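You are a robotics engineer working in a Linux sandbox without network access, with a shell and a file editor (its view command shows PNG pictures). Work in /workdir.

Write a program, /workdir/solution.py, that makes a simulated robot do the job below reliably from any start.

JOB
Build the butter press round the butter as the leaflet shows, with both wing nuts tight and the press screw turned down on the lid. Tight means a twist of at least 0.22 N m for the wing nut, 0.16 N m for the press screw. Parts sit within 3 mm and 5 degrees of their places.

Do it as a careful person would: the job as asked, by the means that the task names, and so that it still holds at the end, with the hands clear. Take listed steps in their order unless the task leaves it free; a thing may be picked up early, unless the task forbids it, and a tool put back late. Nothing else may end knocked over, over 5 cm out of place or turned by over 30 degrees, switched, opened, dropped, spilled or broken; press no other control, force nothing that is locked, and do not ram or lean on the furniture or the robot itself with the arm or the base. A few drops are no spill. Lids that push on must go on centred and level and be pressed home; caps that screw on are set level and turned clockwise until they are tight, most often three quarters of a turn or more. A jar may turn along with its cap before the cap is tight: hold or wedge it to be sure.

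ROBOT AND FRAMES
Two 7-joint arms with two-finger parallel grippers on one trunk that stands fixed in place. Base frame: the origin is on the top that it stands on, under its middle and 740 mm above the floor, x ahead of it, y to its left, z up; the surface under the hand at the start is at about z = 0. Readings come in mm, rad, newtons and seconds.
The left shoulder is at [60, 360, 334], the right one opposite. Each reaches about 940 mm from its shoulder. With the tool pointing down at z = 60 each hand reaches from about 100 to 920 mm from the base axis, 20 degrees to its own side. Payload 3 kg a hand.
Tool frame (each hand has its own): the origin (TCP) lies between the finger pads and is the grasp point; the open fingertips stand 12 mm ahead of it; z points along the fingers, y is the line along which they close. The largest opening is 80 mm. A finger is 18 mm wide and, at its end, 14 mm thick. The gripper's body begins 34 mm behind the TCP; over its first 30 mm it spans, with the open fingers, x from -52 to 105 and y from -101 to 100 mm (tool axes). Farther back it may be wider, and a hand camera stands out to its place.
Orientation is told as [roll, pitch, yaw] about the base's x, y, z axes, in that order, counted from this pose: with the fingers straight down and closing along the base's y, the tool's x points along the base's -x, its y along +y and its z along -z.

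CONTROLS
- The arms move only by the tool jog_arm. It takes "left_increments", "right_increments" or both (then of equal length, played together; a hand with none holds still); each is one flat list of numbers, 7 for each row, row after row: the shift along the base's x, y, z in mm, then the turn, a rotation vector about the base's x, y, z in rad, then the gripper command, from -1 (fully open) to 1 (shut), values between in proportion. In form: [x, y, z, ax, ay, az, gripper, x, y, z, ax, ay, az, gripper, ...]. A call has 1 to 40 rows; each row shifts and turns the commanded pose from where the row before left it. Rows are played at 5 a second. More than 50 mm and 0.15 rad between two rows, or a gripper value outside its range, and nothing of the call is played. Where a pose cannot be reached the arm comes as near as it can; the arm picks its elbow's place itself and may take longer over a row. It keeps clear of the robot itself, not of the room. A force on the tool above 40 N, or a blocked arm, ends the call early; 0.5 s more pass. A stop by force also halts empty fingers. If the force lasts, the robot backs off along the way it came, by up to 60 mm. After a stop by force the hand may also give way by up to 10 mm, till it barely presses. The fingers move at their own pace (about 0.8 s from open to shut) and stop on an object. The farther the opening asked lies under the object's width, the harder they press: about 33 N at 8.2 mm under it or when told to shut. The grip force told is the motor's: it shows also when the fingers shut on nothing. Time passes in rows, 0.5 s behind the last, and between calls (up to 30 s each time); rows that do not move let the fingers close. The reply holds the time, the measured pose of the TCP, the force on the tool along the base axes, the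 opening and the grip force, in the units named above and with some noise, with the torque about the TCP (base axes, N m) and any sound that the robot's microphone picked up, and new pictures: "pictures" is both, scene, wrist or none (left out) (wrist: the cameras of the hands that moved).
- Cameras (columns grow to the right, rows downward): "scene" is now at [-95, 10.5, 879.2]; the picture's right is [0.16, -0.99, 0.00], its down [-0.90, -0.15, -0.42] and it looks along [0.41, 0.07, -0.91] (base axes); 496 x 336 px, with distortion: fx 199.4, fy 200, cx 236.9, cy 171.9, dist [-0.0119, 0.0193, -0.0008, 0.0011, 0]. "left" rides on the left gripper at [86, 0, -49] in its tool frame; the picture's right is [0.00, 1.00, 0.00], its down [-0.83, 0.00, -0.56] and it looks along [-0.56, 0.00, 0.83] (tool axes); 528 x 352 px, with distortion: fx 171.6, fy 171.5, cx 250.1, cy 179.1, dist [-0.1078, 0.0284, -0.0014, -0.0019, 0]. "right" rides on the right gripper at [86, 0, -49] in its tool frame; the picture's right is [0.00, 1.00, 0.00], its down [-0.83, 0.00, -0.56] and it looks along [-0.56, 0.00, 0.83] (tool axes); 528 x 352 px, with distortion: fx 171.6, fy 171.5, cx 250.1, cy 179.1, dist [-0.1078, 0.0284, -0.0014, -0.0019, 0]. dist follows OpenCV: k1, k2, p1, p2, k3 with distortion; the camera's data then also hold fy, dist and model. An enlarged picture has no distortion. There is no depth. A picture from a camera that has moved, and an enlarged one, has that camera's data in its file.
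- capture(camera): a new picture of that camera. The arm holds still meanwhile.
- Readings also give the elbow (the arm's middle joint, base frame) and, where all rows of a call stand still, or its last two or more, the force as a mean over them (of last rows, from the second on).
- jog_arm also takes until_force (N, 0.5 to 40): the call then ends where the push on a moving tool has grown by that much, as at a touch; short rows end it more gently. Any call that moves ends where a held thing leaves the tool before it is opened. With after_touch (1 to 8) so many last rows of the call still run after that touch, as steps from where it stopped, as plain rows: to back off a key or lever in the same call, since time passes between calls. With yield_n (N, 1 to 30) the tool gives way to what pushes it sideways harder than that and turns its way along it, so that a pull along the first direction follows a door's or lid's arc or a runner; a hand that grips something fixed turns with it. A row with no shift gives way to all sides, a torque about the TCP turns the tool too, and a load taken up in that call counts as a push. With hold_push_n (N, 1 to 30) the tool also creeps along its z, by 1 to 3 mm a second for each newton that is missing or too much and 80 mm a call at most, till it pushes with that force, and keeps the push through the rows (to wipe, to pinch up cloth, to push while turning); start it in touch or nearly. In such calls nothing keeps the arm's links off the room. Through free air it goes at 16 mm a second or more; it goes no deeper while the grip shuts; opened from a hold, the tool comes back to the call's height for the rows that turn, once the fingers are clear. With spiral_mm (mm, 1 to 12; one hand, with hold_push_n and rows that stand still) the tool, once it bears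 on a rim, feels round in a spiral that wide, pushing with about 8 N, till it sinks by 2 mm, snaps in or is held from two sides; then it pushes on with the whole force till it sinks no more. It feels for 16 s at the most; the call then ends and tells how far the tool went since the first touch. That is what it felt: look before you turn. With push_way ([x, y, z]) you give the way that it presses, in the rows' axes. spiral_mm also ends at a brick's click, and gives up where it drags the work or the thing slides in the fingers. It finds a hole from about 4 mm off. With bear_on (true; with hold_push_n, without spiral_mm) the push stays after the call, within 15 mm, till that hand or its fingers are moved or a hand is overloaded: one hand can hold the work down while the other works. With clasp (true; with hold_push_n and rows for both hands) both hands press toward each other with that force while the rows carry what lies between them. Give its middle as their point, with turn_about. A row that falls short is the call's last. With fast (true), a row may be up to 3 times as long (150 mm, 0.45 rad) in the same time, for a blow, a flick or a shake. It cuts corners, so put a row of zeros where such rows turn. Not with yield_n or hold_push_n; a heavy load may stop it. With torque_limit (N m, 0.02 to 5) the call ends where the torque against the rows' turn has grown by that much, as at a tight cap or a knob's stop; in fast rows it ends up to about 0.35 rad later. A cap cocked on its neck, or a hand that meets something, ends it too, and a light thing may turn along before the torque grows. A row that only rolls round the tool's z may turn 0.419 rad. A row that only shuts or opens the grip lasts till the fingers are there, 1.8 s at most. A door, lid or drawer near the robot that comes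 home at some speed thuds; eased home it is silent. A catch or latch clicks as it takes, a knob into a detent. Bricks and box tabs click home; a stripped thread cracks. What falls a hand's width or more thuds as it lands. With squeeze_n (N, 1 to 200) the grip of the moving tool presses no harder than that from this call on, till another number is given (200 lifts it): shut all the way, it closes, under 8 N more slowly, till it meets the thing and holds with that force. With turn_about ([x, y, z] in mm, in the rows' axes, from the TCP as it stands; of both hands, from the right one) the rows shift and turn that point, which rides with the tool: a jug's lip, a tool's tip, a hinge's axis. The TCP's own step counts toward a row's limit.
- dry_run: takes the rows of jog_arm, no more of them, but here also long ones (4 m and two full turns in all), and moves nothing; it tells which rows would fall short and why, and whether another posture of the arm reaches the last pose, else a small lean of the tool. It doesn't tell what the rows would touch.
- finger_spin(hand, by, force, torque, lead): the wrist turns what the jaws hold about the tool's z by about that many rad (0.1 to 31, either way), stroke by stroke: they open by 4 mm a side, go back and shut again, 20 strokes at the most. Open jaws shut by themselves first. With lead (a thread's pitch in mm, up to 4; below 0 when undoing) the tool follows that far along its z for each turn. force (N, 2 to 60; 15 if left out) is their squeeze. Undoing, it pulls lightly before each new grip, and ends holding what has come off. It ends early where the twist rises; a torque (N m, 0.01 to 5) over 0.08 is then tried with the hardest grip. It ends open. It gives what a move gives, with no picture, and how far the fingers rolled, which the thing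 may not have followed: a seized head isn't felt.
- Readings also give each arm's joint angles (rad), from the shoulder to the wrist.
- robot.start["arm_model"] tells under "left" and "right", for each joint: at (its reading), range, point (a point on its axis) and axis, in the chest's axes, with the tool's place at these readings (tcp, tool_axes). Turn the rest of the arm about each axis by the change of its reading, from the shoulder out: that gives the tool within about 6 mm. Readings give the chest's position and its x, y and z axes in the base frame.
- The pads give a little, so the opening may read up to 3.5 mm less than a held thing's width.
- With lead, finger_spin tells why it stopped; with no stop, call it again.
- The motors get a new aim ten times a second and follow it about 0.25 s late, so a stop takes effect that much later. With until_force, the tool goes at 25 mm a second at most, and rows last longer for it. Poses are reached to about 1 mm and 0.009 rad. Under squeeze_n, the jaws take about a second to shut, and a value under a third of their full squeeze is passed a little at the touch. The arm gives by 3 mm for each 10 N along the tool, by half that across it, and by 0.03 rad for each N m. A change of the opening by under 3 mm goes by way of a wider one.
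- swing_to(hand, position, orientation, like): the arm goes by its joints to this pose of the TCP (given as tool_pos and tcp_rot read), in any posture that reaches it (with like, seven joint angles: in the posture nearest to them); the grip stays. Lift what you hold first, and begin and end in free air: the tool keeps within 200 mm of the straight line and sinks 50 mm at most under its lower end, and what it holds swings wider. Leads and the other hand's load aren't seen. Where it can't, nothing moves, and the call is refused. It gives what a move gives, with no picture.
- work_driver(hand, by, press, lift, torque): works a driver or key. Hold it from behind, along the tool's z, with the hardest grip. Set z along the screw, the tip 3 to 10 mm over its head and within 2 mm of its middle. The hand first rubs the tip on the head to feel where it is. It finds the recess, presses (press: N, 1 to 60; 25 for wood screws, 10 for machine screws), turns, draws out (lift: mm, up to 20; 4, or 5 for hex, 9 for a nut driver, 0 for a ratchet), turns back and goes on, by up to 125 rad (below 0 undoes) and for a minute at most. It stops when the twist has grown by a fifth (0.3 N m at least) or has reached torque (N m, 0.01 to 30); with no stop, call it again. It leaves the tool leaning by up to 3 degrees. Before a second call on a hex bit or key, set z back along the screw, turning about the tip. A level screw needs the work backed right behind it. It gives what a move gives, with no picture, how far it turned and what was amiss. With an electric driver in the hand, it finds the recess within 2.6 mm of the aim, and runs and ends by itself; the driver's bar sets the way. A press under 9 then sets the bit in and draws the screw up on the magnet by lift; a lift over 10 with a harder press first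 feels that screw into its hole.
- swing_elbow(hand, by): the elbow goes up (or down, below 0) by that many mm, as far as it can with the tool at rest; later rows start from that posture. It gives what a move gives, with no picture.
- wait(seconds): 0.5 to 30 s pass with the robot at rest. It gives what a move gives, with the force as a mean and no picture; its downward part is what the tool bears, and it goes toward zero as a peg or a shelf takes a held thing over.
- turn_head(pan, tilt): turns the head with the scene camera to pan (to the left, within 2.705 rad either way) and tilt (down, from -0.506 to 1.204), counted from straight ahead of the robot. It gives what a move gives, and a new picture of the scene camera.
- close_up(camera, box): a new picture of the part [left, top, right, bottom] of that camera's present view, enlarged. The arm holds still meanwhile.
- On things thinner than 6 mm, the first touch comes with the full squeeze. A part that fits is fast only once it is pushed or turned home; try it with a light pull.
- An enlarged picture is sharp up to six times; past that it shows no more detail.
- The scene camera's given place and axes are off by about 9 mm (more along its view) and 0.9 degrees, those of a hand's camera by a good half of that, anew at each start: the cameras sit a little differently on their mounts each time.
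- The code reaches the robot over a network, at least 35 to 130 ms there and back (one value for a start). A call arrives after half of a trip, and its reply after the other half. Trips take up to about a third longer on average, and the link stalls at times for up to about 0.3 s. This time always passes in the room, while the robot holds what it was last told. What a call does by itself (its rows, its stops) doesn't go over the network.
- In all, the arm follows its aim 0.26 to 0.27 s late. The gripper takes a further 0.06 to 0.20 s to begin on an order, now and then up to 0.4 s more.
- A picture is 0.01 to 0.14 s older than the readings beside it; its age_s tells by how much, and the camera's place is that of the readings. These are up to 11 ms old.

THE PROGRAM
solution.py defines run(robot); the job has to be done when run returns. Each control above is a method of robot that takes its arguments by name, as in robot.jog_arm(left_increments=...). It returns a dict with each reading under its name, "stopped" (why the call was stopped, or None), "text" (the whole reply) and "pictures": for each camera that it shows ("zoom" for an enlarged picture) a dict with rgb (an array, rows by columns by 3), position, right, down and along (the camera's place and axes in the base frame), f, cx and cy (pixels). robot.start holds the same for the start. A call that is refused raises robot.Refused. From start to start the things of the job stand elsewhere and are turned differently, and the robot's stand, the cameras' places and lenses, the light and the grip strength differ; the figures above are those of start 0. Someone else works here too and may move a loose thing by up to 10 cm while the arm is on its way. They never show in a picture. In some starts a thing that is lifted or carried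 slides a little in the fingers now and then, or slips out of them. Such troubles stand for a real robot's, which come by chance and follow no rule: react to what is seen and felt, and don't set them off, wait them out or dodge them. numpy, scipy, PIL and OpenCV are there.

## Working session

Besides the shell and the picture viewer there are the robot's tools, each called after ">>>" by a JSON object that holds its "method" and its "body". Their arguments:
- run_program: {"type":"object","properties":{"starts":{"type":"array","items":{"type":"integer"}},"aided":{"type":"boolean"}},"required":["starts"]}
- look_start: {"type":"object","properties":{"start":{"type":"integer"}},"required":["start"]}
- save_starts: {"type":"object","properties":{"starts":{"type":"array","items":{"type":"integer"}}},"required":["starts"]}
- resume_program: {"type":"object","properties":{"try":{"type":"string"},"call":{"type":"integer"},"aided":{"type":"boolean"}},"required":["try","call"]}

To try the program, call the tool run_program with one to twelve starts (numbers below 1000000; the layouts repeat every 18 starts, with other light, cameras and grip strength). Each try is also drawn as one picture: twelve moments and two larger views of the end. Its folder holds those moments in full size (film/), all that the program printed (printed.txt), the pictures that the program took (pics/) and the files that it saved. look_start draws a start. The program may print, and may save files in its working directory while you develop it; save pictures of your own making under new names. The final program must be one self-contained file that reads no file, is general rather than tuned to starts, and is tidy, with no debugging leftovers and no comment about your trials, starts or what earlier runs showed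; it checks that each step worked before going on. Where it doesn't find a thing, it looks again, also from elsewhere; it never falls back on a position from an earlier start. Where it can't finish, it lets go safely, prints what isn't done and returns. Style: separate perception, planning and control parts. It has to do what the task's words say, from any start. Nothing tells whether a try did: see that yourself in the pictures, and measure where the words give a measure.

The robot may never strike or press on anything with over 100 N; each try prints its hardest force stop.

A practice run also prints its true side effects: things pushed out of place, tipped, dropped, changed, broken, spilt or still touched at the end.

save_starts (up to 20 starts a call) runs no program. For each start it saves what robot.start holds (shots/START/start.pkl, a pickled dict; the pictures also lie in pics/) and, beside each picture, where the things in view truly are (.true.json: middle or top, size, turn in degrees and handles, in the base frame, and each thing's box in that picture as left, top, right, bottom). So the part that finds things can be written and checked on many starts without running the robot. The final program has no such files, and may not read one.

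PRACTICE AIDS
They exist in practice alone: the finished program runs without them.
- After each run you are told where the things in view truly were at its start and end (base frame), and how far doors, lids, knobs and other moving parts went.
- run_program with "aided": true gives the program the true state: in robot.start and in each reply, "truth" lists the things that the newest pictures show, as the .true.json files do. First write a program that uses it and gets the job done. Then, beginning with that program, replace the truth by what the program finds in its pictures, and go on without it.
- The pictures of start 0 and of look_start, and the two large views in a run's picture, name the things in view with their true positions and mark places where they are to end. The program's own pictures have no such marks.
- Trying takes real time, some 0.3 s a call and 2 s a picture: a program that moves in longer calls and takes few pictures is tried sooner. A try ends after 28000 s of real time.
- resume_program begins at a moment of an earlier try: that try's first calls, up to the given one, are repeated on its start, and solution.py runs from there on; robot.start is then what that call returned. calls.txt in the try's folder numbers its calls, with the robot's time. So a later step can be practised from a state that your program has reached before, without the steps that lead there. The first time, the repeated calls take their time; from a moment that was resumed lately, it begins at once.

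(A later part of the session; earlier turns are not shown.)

```bash
cd /workdir && cat src/f_job.py
```

```text
# ======================================================================================
# The job
# ======================================================================================

MOUNT_PLAY = np.array([5, 5, 10, 0.012, 0.012, 0.012])      # how far a camera may sit from its stated pose
PRESS_PLAY = np.array([3, 3, 0.3, 0.002, 0.002, 0.03])
SEATED_PLAY = np.array([3, 3, 3, 0.05, 0.05, 0.05])
MIDDLE = 336, 60                                            # of the table
VANTAGES = (0, 0), (-80, 50), (60, -50), (-80, -70)         # shifts of the views over it, for a second look
# The distances, headings and pitches from which a hand may look at a lost part.
INSPECTION = [(430, 0, 0.596)] + [(460, yaw, 0.03) for yaw in (1.2, -1.2, 0, 2.2, -2.2, 0.6, -0.6)]
# Where, beside its seat, a part that catches is tried.
SEARCH = [(0, 0), (0, 0), (1.2, 0), (-1.2, 0), (0, 1.2), (0, -1.2), (1.3, 1.3), (-1.3, -1.3), (1.3, -1.3), (-1.3, 1.3),
          (2.4, 0), (-2.4, 0)]


class Workplace:
    """Keeps track of the things on the table, and takes the hands' cameras to where they see them."""

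    def __init__(self, robot):
        self.hands = self.left, self.right = Hand(robot, "left"), Hand(robot, "right")
        self.press = None       # the board with all that is built on it
        self.built = []         # those parts, in the board's frame
        self.things = []        # all else on the table
        self.lost = {}          # the parts that may lie anyhow, and the poses in which they were last seen
        self.open_seats = {name: list(step.seats) for name, step in STEPS.items()}

    @property
    def scene(self):
        return [self.press, TRUNK, WALL] + self.things

    @property
    def pieces(self):
        """The press as separate things."""
        board = Thing("board", KINDS["board"].shape, self.press.pose, KINDS["board"])
        return [board] + [part.at(self.press.pose @ part.pose) for part in self.built]

    def parts(self, step):
        parts = [thing for thing in self.things if thing.name == step.name]
        if not parts:
            raise Trouble(f"the {step.name} was not found")
        return parts

    def missing(self, name, found):
        return len(self.open_seats.get(name, [name])) - sum(thing.name == name for thing in found)

    def lose(self, part, *earlier_poses):
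        self.things = [thing for thing in self.things if thing is not part]
        self.lost[part.name] = [part.pose, *earlier_poses]

    def book(self, part, seat):
        """Counts a part as built in."""
        self.things.remove(part)
        self.built.append(part.at(seat))
        self.press.shape = self.press.shape.joined(part.shape, seat)
        seats = self.open_seats[part.name]
        del seats[int(np.argmin([norm((other - seat)[:3, 3]) for other in seats]))]

    def take_turn(self, hand):
        for other in self.hands:
            if other is not hand:
                other.retire()

    def overview(self, hand, x, y):
        """A view from high above a point of the table."""
        self.take_turn(hand)
        hand.swing(camera_over(np.array([x + 64, y, 0]), 440, 0, 0.596, hand.camera))
        hand.set_opening(80)
        return hand.look([(x + a, y + b, 0) for a in span(240) for b in span(340)])

    def inspect(self, point, radius):
        """Up to three views of a point's surroundings, from far apart."""
        hand, views = self.left if point[1] > 40 else self.right, []
        self.take_turn(hand)
        for distance, yaw, pitch in INSPECTION:
            pose = camera_over(point, distance, hand.sign * yaw, pitch, hand.camera)
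            wanted = len(views) < 3 and all(norm((pose @ hand.camera)[:3, 3] - view.eye) > 200 for view in views)
            if wanted and hand.arm.leeway(pose, pose) > 0 and hand.arm.posture(pose).room > 0 and hand.swing(pose):
                hand.set_opening(80)
                views.append(hand.look(point + list(itertools.product(span(radius), span(radius), (-20, 40)))))
        return views

    def calibrate(self):
        """Finds the board, and from views round it how the two cameras really sit."""
        views, self.press = [], None
        for hand in self.hands:
            hand.mount.pose = shift()
            if hand.pose[0, 3] > 0:
                hand.go(hand.front)
        for hand in self.hands:
            views.append(self.overview(hand, *MIDDLE))
            self.press = self.press or detect([PlanView(views[-1])], "board", [], least=0.3)
            if not self.press:
                raise Trouble("the board was not found")
            middle = apply(self.press.pose, [0, 0, 40])
            for yaw, pitch in (-1.4, 0.45), (0.3, 0.05):
                hand.go(camera_over(middle, 300, hand.sign * yaw, pitch, hand.camera))
                views.append(hand.look(apply(self.press.pose, self.press.shape.corners())))
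        loose = {self.press: ON_TABLE, self.left.mount: MOUNT_PLAY, self.right.mount: MOUNT_PLAY}
        fit(views, [self.press], loose, [self.press], 12)
        scores = [agreement([view], self.press, []) for view in views]
        note('calibrated', scores, [difference(shift(), hand.mount.pose) for hand in self.hands], self.press)  # DEBUG
        if min(scores) < 0.5:
            raise Trouble("the views of the board do not agree")

    def find_press(self, plan):
        if settle([plan.view], self.press, self.scene) < 0.5:
            board = detect([plan], "board", [], least=0.25)
            if not board:
                raise Trouble("the press was not found")
            turns = round(wrap(heading(self.press.pose) - heading(board.pose)) / np.pi)
            self.press.pose = board.pose @ turn(z=turns * np.pi)
            note('press moved', settle([plan.view], self.press, []), self.press)  # DEBUG

    def check_press(self, view):
        before = self.press.pose
        fit([view], [self.press], {self.press: PRESS_PLAY}, self.scene)
        score = agreement([view], self.press, self.scene)
        if score < .6: note('  press', score, view, self.press)  # DEBUG
        self.press.pose = levelled(self.press.pose, 0) if score > 0.35 else before
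        if score <= 0.35:
            raise Trouble("the press is not where it was")

    def search(self, plans, name, found):
        """Looks closely wherever a missing part may lie, till it is seen; else None."""
        scene, standing = self.pieces + found[1:], detect(plans, name, found)
        former = self.lost.get(name, [shift(*MIDDLE)])
        hints = former + [self.press.pose @ seat for seat in self.open_seats[name]] + ([standing.pose] if standing else [])
        beneath = [landing(pose[:3, 3] + 20 * UP, np.r_[pose[:2, 3], 14], scene) for pose in former]
        seen = []
        for point in ([standing.centre()] if standing else []) + suspects(plans, name, scene, beneath)[:4] + beneath:
            if all(norm(point - other) > 35 for other in seen):
                seen.append(point)
                views = self.inspect(point, np.ptp(KINDS[name].shape.corners(), axis=0).max() / 2 + 50)
                part = len(views) > 1 and locate(views, name, scene, point, hints)
                if part:
                    return part
        return None

    def take_stock(self, x, y):
        """Lists anew all that is on the table, from views over and beside a point."""
        plans = [PlanView(self.overview(hand, x, y + aside))
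                 for hand, aside in ((self.right, 0), (self.right, -300), (self.left, 300))]
        self.find_press(plans[0])
        found, moved = [self.press] + [leaflet for plan in plans for leaflet in plan.leaflets()], {}
        for thing in [thing for thing in self.things if thing.kind]:
            if not is_upright(thing.pose):
                self.lose(thing)
            elif still_there(plans, thing, self.scene):
                found.append(thing)
            else:
                moved[thing.name] = [thing.pose]
        for name in list(KINDS)[1:]:
            for _ in range(0 if name in self.lost else self.missing(name, found)):
                thing = detect(plans, name, found)
                note('found' if not self.things else 'refound', name, thing)  # DEBUG
                found += [thing] if thing else []
        self.lost = {**moved, **self.lost}
        for name in STEPS:
            for _ in range(self.missing(name, found)):
                found += filter(None, [self.search(plans, name, found)])
        self.lost = {name: poses for name, poses in self.lost.items() if name in STEPS and self.missing(name, found)}
        self.things = found[1:] + [box for plan in plans for box in plan.clutter(found + [ARM_FEET])]

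    def survey(self):
        """Looks over the table, and while a part is missing, again from elsewhere."""
        for vantage in VANTAGES:
            self.take_stock(*np.add(MIDDLE, vantage))
            if not any(self.missing(name, self.things) for name in STEPS):
                return

    def look_closely(self, hand, part, spin=0.0):
        view, before = hand.look(part.surroundings(20)), part.pose
        score = settle([view], part, self.scene, 5, spin)
        note('close look', score, difference(before, part.pose)[:2], part, view)  # DEBUG
        if score < part.kind.faintest - 0.1 * is_stray(part):
            part.pose = before
            raise Trouble(f"the {part.name} is not where it was")
        if norm(difference(before, part.pose)[3:]) > 0.5:
            raise Trouble(f"the {part.name} is turned")


class Job(Workplace):
    """Works through the leaflet."""

    def __init__(self, robot):
        super().__init__(robot)
        self.plan = None        # the plan that is being carried out
        self.failed = []        # the plans that the arm could not follow, or that need not be tried twice

    def planner(self, step):
        return Planner(step, self.open_seats[step.name], self.hands, self.scene)

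    # ---- Taking and carrying ----

    def get_ready(self, searches):
        """The first plan that the robot finds within its reach, with the hand swung to its beginning; or None."""
        for plans in searches:
            refused = []
            for plan in (plan for plan in plans if not any(map(plan.is_like, refused + self.failed))):
                self.take_turn(plan.hand)
                if plan.hand.swing(plan.route.poses[0]) and plan.hand.can_follow(plan.route):
                    note('plan', plan.part.name, plan.hand.side, 'pinch' * plan.grip.slants + ('fit' if plan.step else 'drag' if plan.grip.drags else 'carry'), plan.cost, plan.grasp[:3, 3], lean(plan.part.pose @ plan.grasp), plan.route.room, plan.goal[:2, 3], plan.goal[2, :3] if plan.grip.slants else '')  # DEBUG
                    self.plan = plan
                    return plan
                refused.append(plan)
                note('  no', plan.part.name, plan.hand.side, plan.cost, plan.grasp[:3, 3], lean(plan.grasp), plan.route.room)  # DEBUG
                if len(refused) > 6:
                    break
        return None

    def approach(self, plan):
        """Brings the open fingers near the part, after a close look at it."""
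        hand, part, grip = plan.hand, plan.part, plan.grip
        hand.opening = grip.opening
        hand.go_by(*hand.arm.way_down(part.pose @ plan.grasp, grip.backed(part.pose @ plan.grasp))[:2])
        self.look_closely(hand, part)
        hand.go_by(grip.backed(part.pose @ plan.grasp))
        plan.origin = part.pose

    def take(self, plan):
        hand, part = plan.hand, plan.part
        self.approach(plan)
        if hand.touch(part.pose @ plan.grasp, 5) and norm((hand.pose - part.pose @ plan.grasp)[:3, 3]) > 2.5:
            note('met', difference(part.pose @ plan.grasp, hand.pose), hand.force)  # DEBUG
            raise Trouble(f"the fingers met something beside the {part.name}")
        hand.set_opening(0, squeeze_n=STEPS[part.name].squeeze)
        note('gripped', hand.width, difference(hand.pose, part.pose @ plan.grasp)[:3])  # DEBUG
        if not -4.5 < hand.width - plan.grip.width < 2.5:
            raise Trouble(f"the fingers did not get the {part.name}")
        plan.held = inverse(hand.pose) @ part.pose
        plan.held[1, 3] = inverse(plan.grasp)[1, 3]

    def carry(self, plan):
        """Lifts the held part, and brings it over its goal."""
        hand = plan.hand
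        hand.ease(raised(hand.aim, plan.grip.depth))
        hand.travel(path(hand.aim, plan.crossing[0]) + plan.crossing[1:])
        if not plan.holds:
            raise Dropped("the part slipped out of the fingers")

    def release(self, plan, opening=0):
        hand, plan.held = plan.hand, None
        hand.set_opening(max(opening, hand.width + RELEASE_GAP, plan.grip.width + RELEASE_GAP))
        hand.ease(plan.grip.backed(hand.aim))
        hand.go_by(hand.arm.outward(raised(hand.aim, 40)))

    def set_down(self, plan, goal, height):
        """Lowers the held part from so high above a goal till it rests, and lets it go."""
        hand, place = plan.hand, goal @ inverse(plan.held)
        hand.go(raised(place, height))
        if hand.touch(raised(place, -8), 4, row=2.5) and (hand.pose - place)[2, 3] > 3:
            hand.touch(raised(place, -8), 6, row=2)
        note('set down', difference(goal, plan.hand.pose @ plan.held))  # DEBUG
        plan.part.pose = goal
        self.release(plan)

    def drag(self, plan):
        """Sets the fingertips on the part, or round a boss on it, and slides it over the mat."""
        hand, part, grip = plan.hand, plan.part, plan.grip
        self.approach(plan)
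        if not hand.touch(raised(part.pose @ plan.grasp, -8), 2, row=2):
            raise Trouble(f"the {part.name} is not where it was")
        if grip.gap:
            hand.set_opening(grip.width - 3)
        held = inverse(hand.pose) @ part.pose
        hand.bear(path(hand.aim, plan.goal @ inverse(held), row=(5, 0.04), eased=False), 5)
        note('dragged', difference(plan.goal, hand.pose @ held), hand.force, hand.width)  # DEBUG
        part.pose = shift(*(hand.pose @ held - plan.goal)[:2, 3]) @ plan.goal
        hand.set_opening(grip.opening)
        hand.ease(grip.backed(hand.aim))
        hand.go_by(hand.arm.outward(raised(hand.aim, LOOK_HEIGHT - grip.depth)))

    def move_aside(self, plan):
        """Drags, carries or turns a part to where it is easier to take, and sees how it has come to rest."""
        if plan.grip.drags:
            self.drag(plan)
        else:
            self.take(plan)
            self.carry(plan)
            self.set_down(plan, plan.goal, plan.hover)
        if plan.grip in STEPS[plan.part.name].aside:
            self.look_closely(plan.hand, plan.part, spin=0.4)
            self.plan = None
        else:
            self.failed.append(plan)
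            self.lose(plan.part)
            self.plan = None
            self.survey()

    def clear_crossbar(self):
        """Takes the crossbar from behind the board while it can be had, if the mould will be in the hand's way."""
        step, later = STEPS["crossbar"], [Thing("mould", MOULD, self.press.pose)]
        for _ in range(4):
            planner, bar = self.planner(step), self.parts(step)[0]
            if not is_stray(bar) and next(planner.within(self.scene + later).fittings([bar], EASY), None):
                return
            plan = self.get_ready([planner.detours(bar, later), planner.detours(bar)]
                                  + [planner.rescues(bar), planner.tugs(bar)] * is_stray(bar))
            if not plan:
                return
            self.move_aside(plan)

    # ---- Fitting ----

    def sight(self, plan, seat, gripped, margin):
        """Measures the held part and the press in one picture."""
        hand, part = plan.hand, plan.part
        part.pose = hand.pose @ gripped
        view = hand.look(np.vstack([part.surroundings(8), part.at(self.press.pose @ seat).surroundings(8),
                                    apply(self.press.pose, [(x, y, TOP) for x in span(80) for y in span(45)])]))
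        before = self.press.pose  # DEBUG
        self.check_press(view)
        score = fit_held(view, part, self.scene, hand.pose, margin)
        note('sight', score, difference(before, self.press.pose)[:2], difference(gripped, inverse(hand.pose) @ part.pose), view, part)  # DEBUG
        plan.held = inverse(hand.pose) @ part.pose
        slide = plan.held @ inverse(gripped)
        slid = abs(slide[2, 3]) + 40 * abs(rotation_vector(slide)[1])
        if score < part.kind.faintest or slid > (2 if plan.step.edge_on else 11):
            raise Trouble(f"the {part.name} has shifted in the fingers")

    def push_home(self, step, hand, home):
        """Lowers the held part from above its seat; tells whether it got there."""
        hand.go(raised(home, step.entry + 5))
        if step.entry > step.lead_in and hand.touch(raised(home, step.lead_in + 3), 4):
            note('insert early', difference(home, hand.pose), hand.force)  # DEBUG
            return False
        if not hand.touch(raised(home, step.lead_in - 5), step.push, row=1.5):
            hand.touch(raised(home, -6), step.push, row=3)
        if step.thread + 1.2 < (hand.pose - home)[2, 3] < step.lead_in - 1:
            hand.touch(raised(home, -6), 1.5 * step.push, row=1.5)
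        note('insert', difference(home, hand.pose), hand.force, hand.torque)  # DEBUG
        return (hand.pose - home)[2, 3] < step.thread + 1.8

    def insert(self, plan, seat):
        """Tries the part on its seat, and if it catches, a little beside it."""
        hand, step, gripped = plan.hand, plan.step, plan.held
        for offset, margin in zip(SEARCH, itertools.cycle([0.11, 0.04])):
            self.sight(plan, seat, gripped, margin)
            home = self.press.pose @ shift(*offset) @ seat @ inverse(plan.held)
            if self.push_home(step, hand, home):
                plan.part.pose = raised(self.press.pose @ seat, (hand.pose - home)[2, 3])
                return
            hand.ease(raised(home, plan.hover))
        raise Trouble(f"the {step.name} does not go in")

    def tighten(self, plan, seat):
        """Turns a threaded part down, half a turn to each grip, till it holds its torque."""
        hand, step, part, plan.held = plan.hand, plan.step, plan.part, None     # its thread bears it now
        home = self.press.pose @ seat
        axis, gap = home[:3, 3], (part.pose - home)[2, 3]
        for _ in range(int(2 * (step.thread + 5) / step.pitch) + 4):
            start, brisk = hand.pose, lean(hand.aim) < 0.02 and gap > 1 + step.pitch
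            tight = hand.twist(axis, step.pitch / 2 + 0.4, step.torque, 0.3 if brisk else 0.1)
            gap += (hand.pose - start)[2, 3]
            part.pose = raised(home, gap) @ turn(z=hand_heading(hand.pose) - hand_heading(start))
            note('turn', tight, gap, hand.force, hand.torque[2], hand.width)  # DEBUG
            if tight:
                return
            hand.set_opening(TURNING_OPENING)
            end = turn_about(axis, -np.pi) @ raised(home @ plan.grasp, max(gap, 1))
            hand.travel(path(hand.aim, end) + stroke(end, axis, np.pi, row=0.4))
            hand.set_opening(0)
            if hand.width < plan.grip.width - 5:
                raise Dropped(f"the {step.name} came off")
        raise Trouble(f"the {step.name} does not get tight")

    def verify(self, hand, part, seat):
        view = hand.look(self.press.surroundings(0))
        self.check_press(view)
        part.pose = self.press.pose @ seat
        fit([view], [part], {part: SEATED_PLAY}, self.scene)
        score, error = agreement([view], part, self.scene), difference(self.press.pose @ seat, part.pose)
        note('verify', score, error, view, part, self.press)  # DEBUG
        if score < part.kind.faintest - 0.1 or norm(error[:2]) > 3 or abs(error[2]) > 5:
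            raise Trouble(f"the {part.name} is not seen in its place")

    def build_in(self, plan, set_on):
        """Brings a part to its seat, unless it is set on already, and tightens it if it has a thread."""
        step, part, seat = plan.step, plan.part, inverse(self.press.pose) @ plan.goal
        self.take(plan)
        if not set_on:
            self.carry(plan)
            self.insert(plan, seat)
        if plan.grip.slants:        # a slanting hand cannot turn it
            self.release(plan)
        else:
            if step.thread:
                self.tighten(plan, seat)
                seat = shift(*seat[:3, 3]) @ turn(z=heading(part.pose) - heading(self.press.pose))
            self.release(plan, TURNING_OPENING if step.thread else 0)
            self.verify(plan.hand, part, seat)
            self.book(part, seat)
        self.plan = None

    def fit_part(self, step):
        """Fits the next part of a step. One that has fallen over or is hard to take is first stood up or moved."""
        count = len(self.built)
        for moves in range(8):
            planner, parts = self.planner(step), self.parts(step)
            seated = [part for part in parts if planner.seat_of(part) is not None]
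            if seated and not step.thread:
                self.book(seated[0], inverse(self.press.pose) @ planner.seat_of(seated[0]))
            else:
                plan = self.get_ready(planner.searches(parts, patient=moves < 3))
                if not plan:
                    raise Trouble(f"no hand can bring the {step.name} to its place")
                if plan.step:
                    self.build_in(plan, plan.part in seated)
                else:
                    self.move_aside(plan)
            if len(self.built) > count:
                return
        raise Trouble(f"the {step.name} stays hard to take")

    # ---- After trouble ----

    def park(self, plan):
        """Sets a held part down on a free spot."""
        parking = next(self.planner(STEPS[plan.part.name]).parkings(plan), None)
        if not parking:
            raise Trouble("there is no free spot")
        note('park', parking.cost, parking.goal[:2, 3])  # DEBUG
        plan.hand.travel(path(plan.hand.aim, parking.crossing[0]) + parking.crossing[1:])
        self.set_down(plan, parking.goal, parking.hover)

    def put_back(self, plan):
        """Takes a held part back along the way that it came."""
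        hand, way = plan.hand, plan.crossing
        nearest = int(np.argmin([norm(difference(hand.aim, pose) * [1, 1, 0.3, 100, 100, 100]) for pose in way]))
        hand.ease(raised(hand.aim, max((way[nearest] - hand.aim)[2, 3], 1)))
        hand.travel(path(hand.aim, way[nearest]) + way[nearest::-1])
        self.set_down(plan, plan.origin, plan.grip.depth)

    def lower(self, plan):
        """Sets a held part down on whatever is under it."""
        plan.hand.touch(raised(plan.hand.aim, -plan.part.at(plan.hand.aim @ plan.held).bottom() - 5), 4)
        plan.part.pose = plan.hand.pose @ plan.held
        self.release(plan)

    def back_off(self, doubtful):
        """Sets a held part down and frees the fingers. A part that was touched, or is doubtful, counts as lost."""
        plan, self.plan = self.plan, None
        if not plan:
            return
        for way_out in [self.park] * (plan not in self.failed) + [self.put_back, self.lower]:
            if plan.holds:
                with contextlib.suppress(Trouble):
                    way_out(plan)
        hand = plan.hand
        if plan.held is not None:
            plan.part.pose = hand.pose @ plan.held
        if plan.origin is not None:
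            self.lose(plan.part, plan.origin)
        elif doubtful:
            self.lose(plan.part)
        if hand.opening < hand.width + 2:
            hand.set_opening(hand.width + RELEASE_GAP)
        hand.play(path(hand.aim, plan.grip.backed(hand.aim), row=(8, 0.1)))

    def persist(self, action, *arguments):
        """Tries an action, and after trouble again with a fresh look over the table."""
        troubles = []
        while True:
            try:
                if troubles and self.things:
                    self.back_off(doubtful=len(troubles) > 1)
                    self.survey()
                return action(*arguments)
            except Trouble as trouble:
                print(f"Trouble: {trouble}.")
                note('TROUBLE', str(trouble), [h.pose[:3, 3] for h in self.hands if h.pose[0, 3] > 0])  # DEBUG
                troubles.append(str(trouble))
                if isinstance(trouble, Blocked) and self.plan:
                    self.failed.append(self.plan)
                if troubles.count(troubles[-1]) > 4 or len(troubles) > 12:
                    raise

    # ---- From start to end ----

    def work(self):
        if not self.things:
            self.persist(self.calibrate)
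            self.persist(self.survey)
        for step in STEPS.values():
            if step.name == "butter" and self.open_seats["butter"]:
                self.persist(self.clear_crossbar)
            while self.open_seats[step.name]:
                checkpoint(self)  # DEBUG
                self.persist(self.fit_part, step)

    def leave(self):
        """Lets go of all, and takes the hands away."""
        with contextlib.suppress(Trouble):
            self.back_off(doubtful=False)
        for hand in self.hands:
            with contextlib.suppress(Trouble):
                hand.retire()


def run(robot):
    job = Job(robot)
    try:
        job.work()
        print("The press is built, and the nuts and the screw are tight.")
    except (Trouble, robot.Refused) as trouble:
        left = ", ".join(name for name, seats in job.open_seats.items() for _ in seats)
        print(f"Not finished, because {trouble}. Not fitted: {left}.")
    job.leave()
```

```bash
cd /workdir && cat src/b_kit.py && cat src/e_control.py
```

```text
# ======================================================================================
# The kit. A part's origin is the middle of its underside; the board's x is its long axis.
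# ======================================================================================

TOP = 28.0                      # height of the board's top
RIM = TOP + 64.0                # height of the mould's rim
SHOULDER, STUD = 126.0, 158.0   # heights of the posts' shoulders and of their threaded tips
POST = 108.0                    # from the board's middle to a post

# Colours as redness, blueness and brightness against the mat (logarithms), and their spreads.
MAT = (0.01, 0.0, -0.1), (0.045, 0.06, 0.6)
DARK_WOOD = (0.41, -0.08, -0.40), (0.12, 0.12, 0.45)
BROWN_WOOD = (0.47, -0.28, -0.25), (0.10, 0.12, 0.60)
AMBER_WOOD = (0.40, -0.28, 0.15), (0.10, 0.12, 0.40)
PALE_WOOD = (0.30, -0.17, 0.33), (0.10, 0.12, 0.35)
YELLOW = (0.23, -0.39, 0.52), (0.12, 0.15, 0.35)
CHINA = (0.19, -0.03, 0.25), (0.08, 0.12, 0.40)
BRASS = (0.35, -0.65, 0.10), (0.22, 0.33, 1.00)
STEEL = (0.14, 0.07, 0.10), (0.06, 0.07, 0.50)
WHITE = (0.16, 0.07, 0.50), (0.09, 0.10, 0.40)


@dataclass(eq=False)
class Kind:
    """A sort of thing as it stands on the table."""
    shape: Shape
    foot: float                 # height of its underside
    patches: list               # colour, x values, y values and height of spots on its upper faces
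    period: float = np.pi       # the turn after which it looks the same; 0 if it is round
    holder: str = ""            # what it comes standing in
    sockets: tuple = ()         # and where in that
    faintest: float = 0.45      # the least that its edges agree with a close view of it
    trim: tuple = ()            # its other colours

    @property
    def colours(self):
        return [colour for colour, *_ in self.patches] + list(self.trim)


@dataclass(eq=False)
class Thing:
    name: str
    shape: Shape
    pose: np.ndarray = field(default_factory=shift)
    kind: Kind = None

    def centre(self):
        return apply(self.pose, self.shape.centre())

    def surroundings(self, margin):
        """The corners of a box that leaves a margin round it."""
        corners = self.shape.corners()
        return apply(self.pose, corners + margin * np.sign(corners - self.shape.centre()) * [1, 1, 0.2])

    def bottom(self):
        """The height of its lowest point."""
        return apply(self.pose, self.shape.points)[:, 2].min()

    def at(self, pose):
        return Thing(self.name, self.shape, pose, self.kind)


def board_shape():
    shape = Shape().box(span(130), span(70), (0, TOP)).rectangle(span(35.7), span(17.6), TOP)
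    for sign in (-1, 1):
        shape.rectangle(span(78.75), (sign * 26.9, sign * 42.1), TOP)
        shape.cylinder(sign * POST, 0, 12, (TOP, TOP + 3), rims=[TOP + 3])
        shape.cylinder(sign * POST, 0, 8, (TOP + 3, SHOULDER), rims=[SHOULDER])
        shape.cylinder(sign * POST, 0, 4, (SHOULDER, STUD))
    return shape


def side_shape():
    """The grooves face the side's +y."""
    shape = Shape().solid(span(78), (-7, 2), (0, 74)).solid(span(78), span(7), (0, 10))
    for x in (-78, -63.5), span(49.5), (63.5, 78):
        shape.solid(x, (0, 7), (0, 74))
    half = [(78, -7), (78, 7), (63.5, 7), (63.5, 2), (49.5, 2), (49.5, 7)]
    outline = half + [(-x, y) for x, y in half[::-1]]
    for x, y in itertools.product(span(78), span(7)):
        shape.line((x, y, 2), (x, y, 74))
    for sign in (-1, 1):
        shape.chain([(sign * x, 7, z) for x, z in ((49.5, 74), (49.5, 10), (63.5, 10), (63.5, 74))])
    return shape.loop([(x, y, 74) for x, y in outline]).rectangle(span(78), span(6.5), 0.1)


def clamp_shape():
    shape = Shape().solid(span(6.5), span(49.25), (28.5, 36)).rectangle(span(6.5), span(49.25), 36)
    for y in (-49.25, -42), (42, 49.25):
        shape.solid(span(6.5), y, (0, 36)).rectangle(span(5.5), y, 0.1)
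    for x in span(6.5):
        shape.chain([(x, -42, 2), (x, -42, 28.5), (x, 42, 28.5), (x, 42, 2)])
        for y in span(49.25):
            shape.line((x, y, 2), (x, y, 36))
    return shape


def crossbar_shape():
    shape = Shape().box(span(125), span(17), (0, 20)).circle(0, 0, 22, 12).circle(0, 0, 22, 7)
    return shape.circle(-POST, 0, 20, 4.7).circle(POST, 0, 20, 4.7)


def nut_shape():
    shape = Shape().cylinder(0, 0, 8.7, (0, 12.8), rims=[0.3, 12.5]).circle(0, 0, 12.8, 4.1)
    wing = (8, 13.5), (12, 21.8), (16.5, 22.6), (20, 20.5), (21, 13), (14, 2.2), (9, 2.2)
    for sign in (-1, 1):
        shape.solid((sign * 8, sign * 15), span(2), (3, 14)).solid((sign * 12, sign * 20), span(2), (12, 22))
        for y in span(2):
            shape.chain([(sign * x, y, z) for x, z in wing])
    return shape


def screw_shape():
    shape = Shape().cylinder(0, 0, 3.8, (0, 16), rims=[0.5]).cylinder(0, 0, 6.2, (16, 52.5))
    return shape.cylinder(0, 0, 20.5, (52.5, 69.5), rims=[52.5, 69.5])


def plate_shape():
    shape = Shape().box(span(49), span(26.5), (6, 18)).solid(span(35), span(17), (0, 6))
    for sign in (-1, 1):        # the border of its pattern
        shape.line((-37, sign * 21.5, 18), (37, sign * 21.5, 18)).line((sign * 44, -14, 18), (sign * 44, 14, 18))
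    return shape.rectangle(span(34.5), span(16.5), 0.1)


def butter_shape():
    shape = Shape().solid(span(45), span(23), (0, 39)).rectangle(span(45.2), span(23.2), 39.2)
    for corner in itertools.product(span(45.2), span(23.2)):
        shape.line((*corner, 2), (*corner, 38))
    return shape.rectangle(span(45.2), span(23.2), 0.8)


def dish_shape():
    shape = Shape().solid(span(62), span(42), (0, 3.5))
    for sign in (-1, 1):
        shape.solid(span(62), (sign * 39, sign * 43), (0, 9)).line((-52, sign * 44.5, 9), (52, sign * 44.5, 9))
        shape.solid((sign * 59, sign * 63), span(42), (0, 9)).line((sign * 64.5, -32, 9), (sign * 64.5, 32, 9))
    return shape


KINDS = {
    "board": Kind(board_shape(), 0, [(DARK_WOOD, (-120, -60, 0, 60, 120), (-56, 56), TOP)], trim=[STEEL]),
    "crossbar": Kind(crossbar_shape(), 0, [(DARK_WOOD, (-90, -60, -30, 30, 60, 90), (0,), 20)], trim=[BRASS]),
    "rack": Kind(Shape().box(span(90), span(48), (0, 18)), 0, [(BROWN_WOOD, (-84, 84), (-42, 0, 42), 18)]),
    "side": Kind(side_shape(), 8, [(PALE_WOOD, (-70, -35, 0, 35, 70), (0,), 74)], 2 * np.pi, "rack", [(0, 26)]),
    "block": Kind(Shape().box(span(85), span(43), (0, 24)), 0, [(BROWN_WOOD, (-78, -30, 28, 78), (-37, 37), 24)]),
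    "end": Kind(Shape().box(span(6.5), span(32), (0, 64), chamfer=2), 8,
                [(PALE_WOOD, (0,), (-24, -8, 8, 24), 64)], np.pi, "block", [(-60, 0), (0, 0)]),
    "screw": Kind(screw_shape(), 8, [(DARK_WOOD, (-11, 0, 11), (-11, 0, 11), 72)], 0, "block", [(57.5, 0)],
                  faintest=0.3, trim=[STEEL]),
    "dish": Kind(dish_shape(), 0, [(CHINA, (-58, 58), (-38, 0, 38), 7)]),
    "butter": Kind(butter_shape(), 4, [(YELLOW, (-38, 0, 38), (-17, 17), 40)], np.pi, "dish", [(0, 0)]),
    "lid": Kind(Shape().box(span(49), span(26.5), (0, 14), chamfer=2).cylinder(0, 0, 12, (14, 34), rims=[34]), 0,
                [(PALE_WOOD, (-40, 40), (-18, 18), 14), (DARK_WOOD, (-5, 5), (-5, 5), 34)]),
    "plate": Kind(plate_shape(), 0, [(AMBER_WOOD, (-40, 0, 40), (-18, 0, 18), 18)]),
    "clamp": Kind(clamp_shape(), 0, [(BRASS, (0,), (-40, -20, 0, 20, 40), 36)]),
    "nut": Kind(nut_shape(), 0, [(BRASS, (0,), (-6, 6), 13), (BRASS, (-17, 17), (0,), 22),
                                 (BRASS, (-11, 11), (0,), 17)]),
}
LEAFLET_LEAN = 0.46
CLUTTER_HEIGHT = 100.0


def finger_shape(opening):
    shape = Shape()
    for sign in (-1, 1):
        for x, y, z in (9.5, (0, 14.5), (-8, 12)), (11, (7, 22), (-19, -8)), (13, (10, 27), (-34, -19)):
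            shape.solid(span(x), sign * (opening / 2 + np.array(y)), z)
    return shape


HAND_BODY = (Shape().solid(span(22), span(101), (-50, -34)).solid(span(32), span(101), (-100, -50))
             .solid((-52, 0), span(15), (-76, -44))             # the plug
             .solid((0, 105), span(16), (-80, -34))             # the camera and its bracket
             .solid(span(50), span(50), (-290, -100))           # the wrist
             .solid(span(37), (-94, 0), (-160, -102)))          # and its handle
FOREARM = Shape().solid(span(52), (-55, 130), (-260, 52))
HAND_OUTLINE = [(105, 0, -50), (-52, 0, -60)] + [(x, y, -60) for x in span(28) for y in (-101, -55, 55, 101)]


def visible_hand(opening):
    """What the hand's camera sees of its own hand."""
    return finger_shape(opening + 0.6).solid(span(23), span(101), (-70, -35))


def hand_shape(opening):
    shape = finger_shape(opening)
    shape.boxes += HAND_BODY.boxes
    return shape


# ======================================================================================
# Control
# ======================================================================================

class Trouble(Exception):
    """A step did not go as planned; it may be tried again."""


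class Blocked(Trouble):
    """The arm did not get where it was sent."""


class Dropped(Trouble):
    """The held part left the fingers."""


class Hand:
    """One arm with its gripper and its camera.

    The robot takes steps, not poses, so aim keeps count of the pose that the hand was last sent to.
    A stop makes that count unsure; doubt is its variance, against that of the hand's arrivals.
    """

    def __init__(self, robot, side):
        self.robot, self.side, self.sign = robot, side, 1 if side == "left" else -1
        self.arm = Arm(robot.start["arm_model"][side], np.array(robot.start["chest position"]))
        self.read(robot.start)
        self.aim, self.doubt, self.opening = self.pose, 1.0, 80.0
        self.mount = Thing("camera mount", None)
        self.lens = robot.start["pictures"][side]
        self.camera = inverse(self.pose) @ View(self.lens, self.mount).stated
        self.front = shift(480, self.sign * 300, 400) @ DOWN
        self.rest = shift(-60, self.sign * 880, 420) @ turn(z=self.sign * 1.8) @ DOWN

    def read(self, reply):
        self.pose = shift(*reply[f"{self.side}_tool_pos"])
        self.pose[:3, :3] = Rotation.from_euler("xyz", reply[f"{self.side}_tcp_rot"]).as_matrix() @ DOWN[:3, :3]
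        self.joints = np.array(reply[f"{self.side}_joint angles"])
        self.width = reply[f"{self.side}_grip_width"]
        self.force = np.array(reply[f"{self.side}_force"])
        self.torque = np.array(reply[f"{self.side}_ft_torque"])

    def here(self):
        return Route([self.aim], self.joints)

    def increments(self, poses):
        rows = [[*difference(a, b), 1 - self.opening / 40] for a, b in zip([self.aim] + poses, poses)]
        return {f"{self.side}_increments": np.ravel(rows).tolist()}

    def can_follow(self, route):
        """Asks the robot whether it could go this way."""
        poses = route.poses[::-int(np.ceil(len(route.poses) / 40))][::-1]
        try:
            text = self.robot.dry_run(**self.increments(poses))["text"]
        except self.robot.Refused:
            return True     # too long to be asked in one piece; each move is still checked as it ends
        note('dry', text[:200] if "every row" not in text else 'ok')  # DEBUG
        return "every row is in reach" in text

    def lose_count(self):
        self.aim, self.doubt = self.pose, 6.0

    def play(self, poses, **options):
        """Goes through the poses, one a row. Tells why the move was stopped, or None."""
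        for first in range(0, len(poses), 40):
            batch = poses[first:first + 40]
            try:
                reply = self.robot.jog_arm(**self.increments(batch), **options)
            except self.robot.Refused as refusal:
                raise Trouble(f"a move was refused ({refusal})") from None
            self.read(reply)
            self.aim = batch[-1]
            self.reply = reply  # DEBUG
            if reply["stopped"]:
                "row's line" in reply["stopped"] or note('stop', reply["stopped"], self.pose[:3, 3], self.force, self.torque)  # DEBUG
                self.lose_count()
                if "left the tool" in reply["stopped"]:
                    raise Dropped("the part slipped out of the fingers")
                return reply["stopped"]
        return None

    def travel(self, poses):
        """A move through free air, which must arrive. Where it arrives sets the aim right."""
        for _ in range(2):
            end = poses[-1]
            if self.play(poses + [end]):
                raise Blocked("the hand met something on its way")
            error, trust = difference(end, self.pose), self.doubt / (self.doubt + 1)
            if norm(error[:3]) > 3 or norm(error[3:]) > .02: note('off', error, self.doubt, self.joints)  # DEBUG
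            if norm(error[:3]) > 12 or norm(error[3:]) > 0.1:
                self.lose_count()
                raise Blocked("the arm fell short")
            if norm(error[:3]) > 3.5 or norm(error[3:]) > 0.025:
                trust = 0.85
            self.aim, self.doubt = advance(end, trust * error), trust + 0.02
            if trust * norm(error[:3]) < 1:
                return
            poses = path(self.aim, end)

    def go(self, pose):
        self.travel(path(self.aim, pose))

    def go_by(self, *waypoints):
        """Goes through waypoints, bending round the shoulder and turning the way that the wrist can."""
        self.travel(self.arm.through(self.here(), waypoints).poses[1:] or [self.aim])

    def try_swing(self, pose):
        angles = Rotation.from_matrix((pose @ DOWN)[:3, :3]).as_euler("xyz")
        try:
            reply = self.robot.swing_to(hand=self.side, position=pose[:3, 3].tolist(), orientation=angles.tolist(),
                                        like=self.arm.posture(pose).joints.tolist())
        except self.robot.Refused:
            note('refused', self.side, self.pose[:3, 3], pose[:3, 3])  # DEBUG
            return False
        self.read(reply)
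        self.aim, self.doubt = pose, 0.2
        if np.abs(self.joints - self.arm.posture(pose).joints).max() > .3: note('swing', self.side, difference(self.pose, pose), self.joints - self.arm.posture(pose).joints)  # DEBUG
        if reply["stopped"]:
            note('swing stopped', reply["stopped"], self.pose[:3, 3], self.joints)  # DEBUG
            self.lose_count()
            raise Blocked("the hand met something on its way")
        return True

    def withdraw(self):
        """Takes the hand up to where it can swing; if the other arm is in the way, it first draws back from it."""
        for _ in range(4):
            try:
                return self.go_by(self.arm.over(self.aim, max(self.aim[2, 3], 210)), self.arm.ready(self.aim))
            except Blocked:
                self.play(path(self.aim, shift(*35 * unit((self.front - self.aim)[:2, 3])) @ self.aim))
        raise Blocked("the arm is stuck")

    def swing(self, pose):
        """Takes the empty hand to a pose high up, with the arm in its usual posture; tells whether it could."""
        if self.pose[2, 3] < READY_HEIGHT - 10:
            self.withdraw()
        for stop in self.arm.round_shoulder(self.aim, pose):
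            self.try_swing(stop)
        return self.try_swing(pose) or self.try_swing(self.front) and self.try_swing(pose)

    def retire(self):
        """Takes the hand out of the other one's way."""
        if norm(self.pose[:3, 3] - self.rest[:3, 3]) > 20:
            self.swing(self.rest)

    def touch(self, pose, force, row=4.0):
        """Goes slowly and straight toward a pose; tells whether it met something on the way."""
        start, way, doubt = self.aim, difference(self.aim, pose), self.doubt
        stopped = self.play(path(start, pose, row=(row, 0.05), eased=False), until_force=force)
        if stopped and "on the row's line" in stopped:
            on_line = advance(start, way * (difference(start, self.pose)[:3] @ way[:3]) / (way[:3] @ way[:3]))
            if norm(difference(on_line, self.pose)[:3]) < 2:
                self.aim, self.doubt = on_line, doubt + 1
        return bool(stopped)

    def bear(self, poses, force):
        """Goes through the poses while the fingertips keep pressing on what is under them."""
        self.play([self.aim] * 3 + poses, hold_push_n=force, push_way=[0, 0, -1], until_force=3 * force)
        self.lose_count()

    def ease(self, pose):
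        """Goes gently and straight to a pose."""
        self.travel(path(self.aim, pose, row=(8, 0.1)))

    def set_opening(self, opening, **options):
        self.opening = float(np.clip(opening, 0, 80))
        if self.play([self.aim], **options):
            self.play([self.aim], **options)

    def twist(self, axis, drop, torque, row):
        """Turns half a turn clockwise about an upright axis; tells whether it ended early, at this torque.

        Once the work resists, the hand goes on by small steps and measures at rest.
        """
        start = self.aim
        if not self.play(stroke(start, axis, -np.pi, drop, row), torque_limit=torque / 2):
            return False
        done = np.pi / 2 - wrap(hand_heading(self.aim) - hand_heading(start) + np.pi / 2)
        for _ in np.arange(done, np.pi + 0.25, 0.04):
            self.play(stroke(self.aim, axis, -0.04) * 3)
            note('  creep', wrap(hand_heading(self.pose) - hand_heading(start)), self.torque, self.force, self.width)  # DEBUG
            if self.torque[2] > torque:
                return True
        return False

    def look(self, points):
        """An undistorted close-up that shows the points as large as can be."""
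        local = apply(inverse(self.pose @ self.camera), points)
        rays = (local[:, :2] / local[:, 2:].clip(min=1)).clip(-1.6, 1.6)
        square = (rays ** 2).sum(1, keepdims=True).clip(max=2.5)
        k1, k2 = self.lens["dist"][:2]
        pixels = rays * (1 + k1 * square + k2 * square ** 2) * self.lens["f"] + [self.lens["cx"], self.lens["cy"]]
        whole = np.array(self.lens["rgb"].shape[1::-1], float)
        low, high = pixels.min(0).clip(0, whole), pixels.max(0).clip(0, whole)
        size = whole * np.clip(((high - low) / whole).max(), 1 / 6, 1)
        corner = ((low + high - size) / 2).clip(0, whole - size)
        reply = self.robot.close_up(camera=self.side, box=np.r_[corner, corner + size].round().astype(int).tolist())
        fingers = Thing("fingers", visible_hand(self.width), self.pose)
        return View(reply["pictures"]["zoom"], self.mount, [fingers])
```

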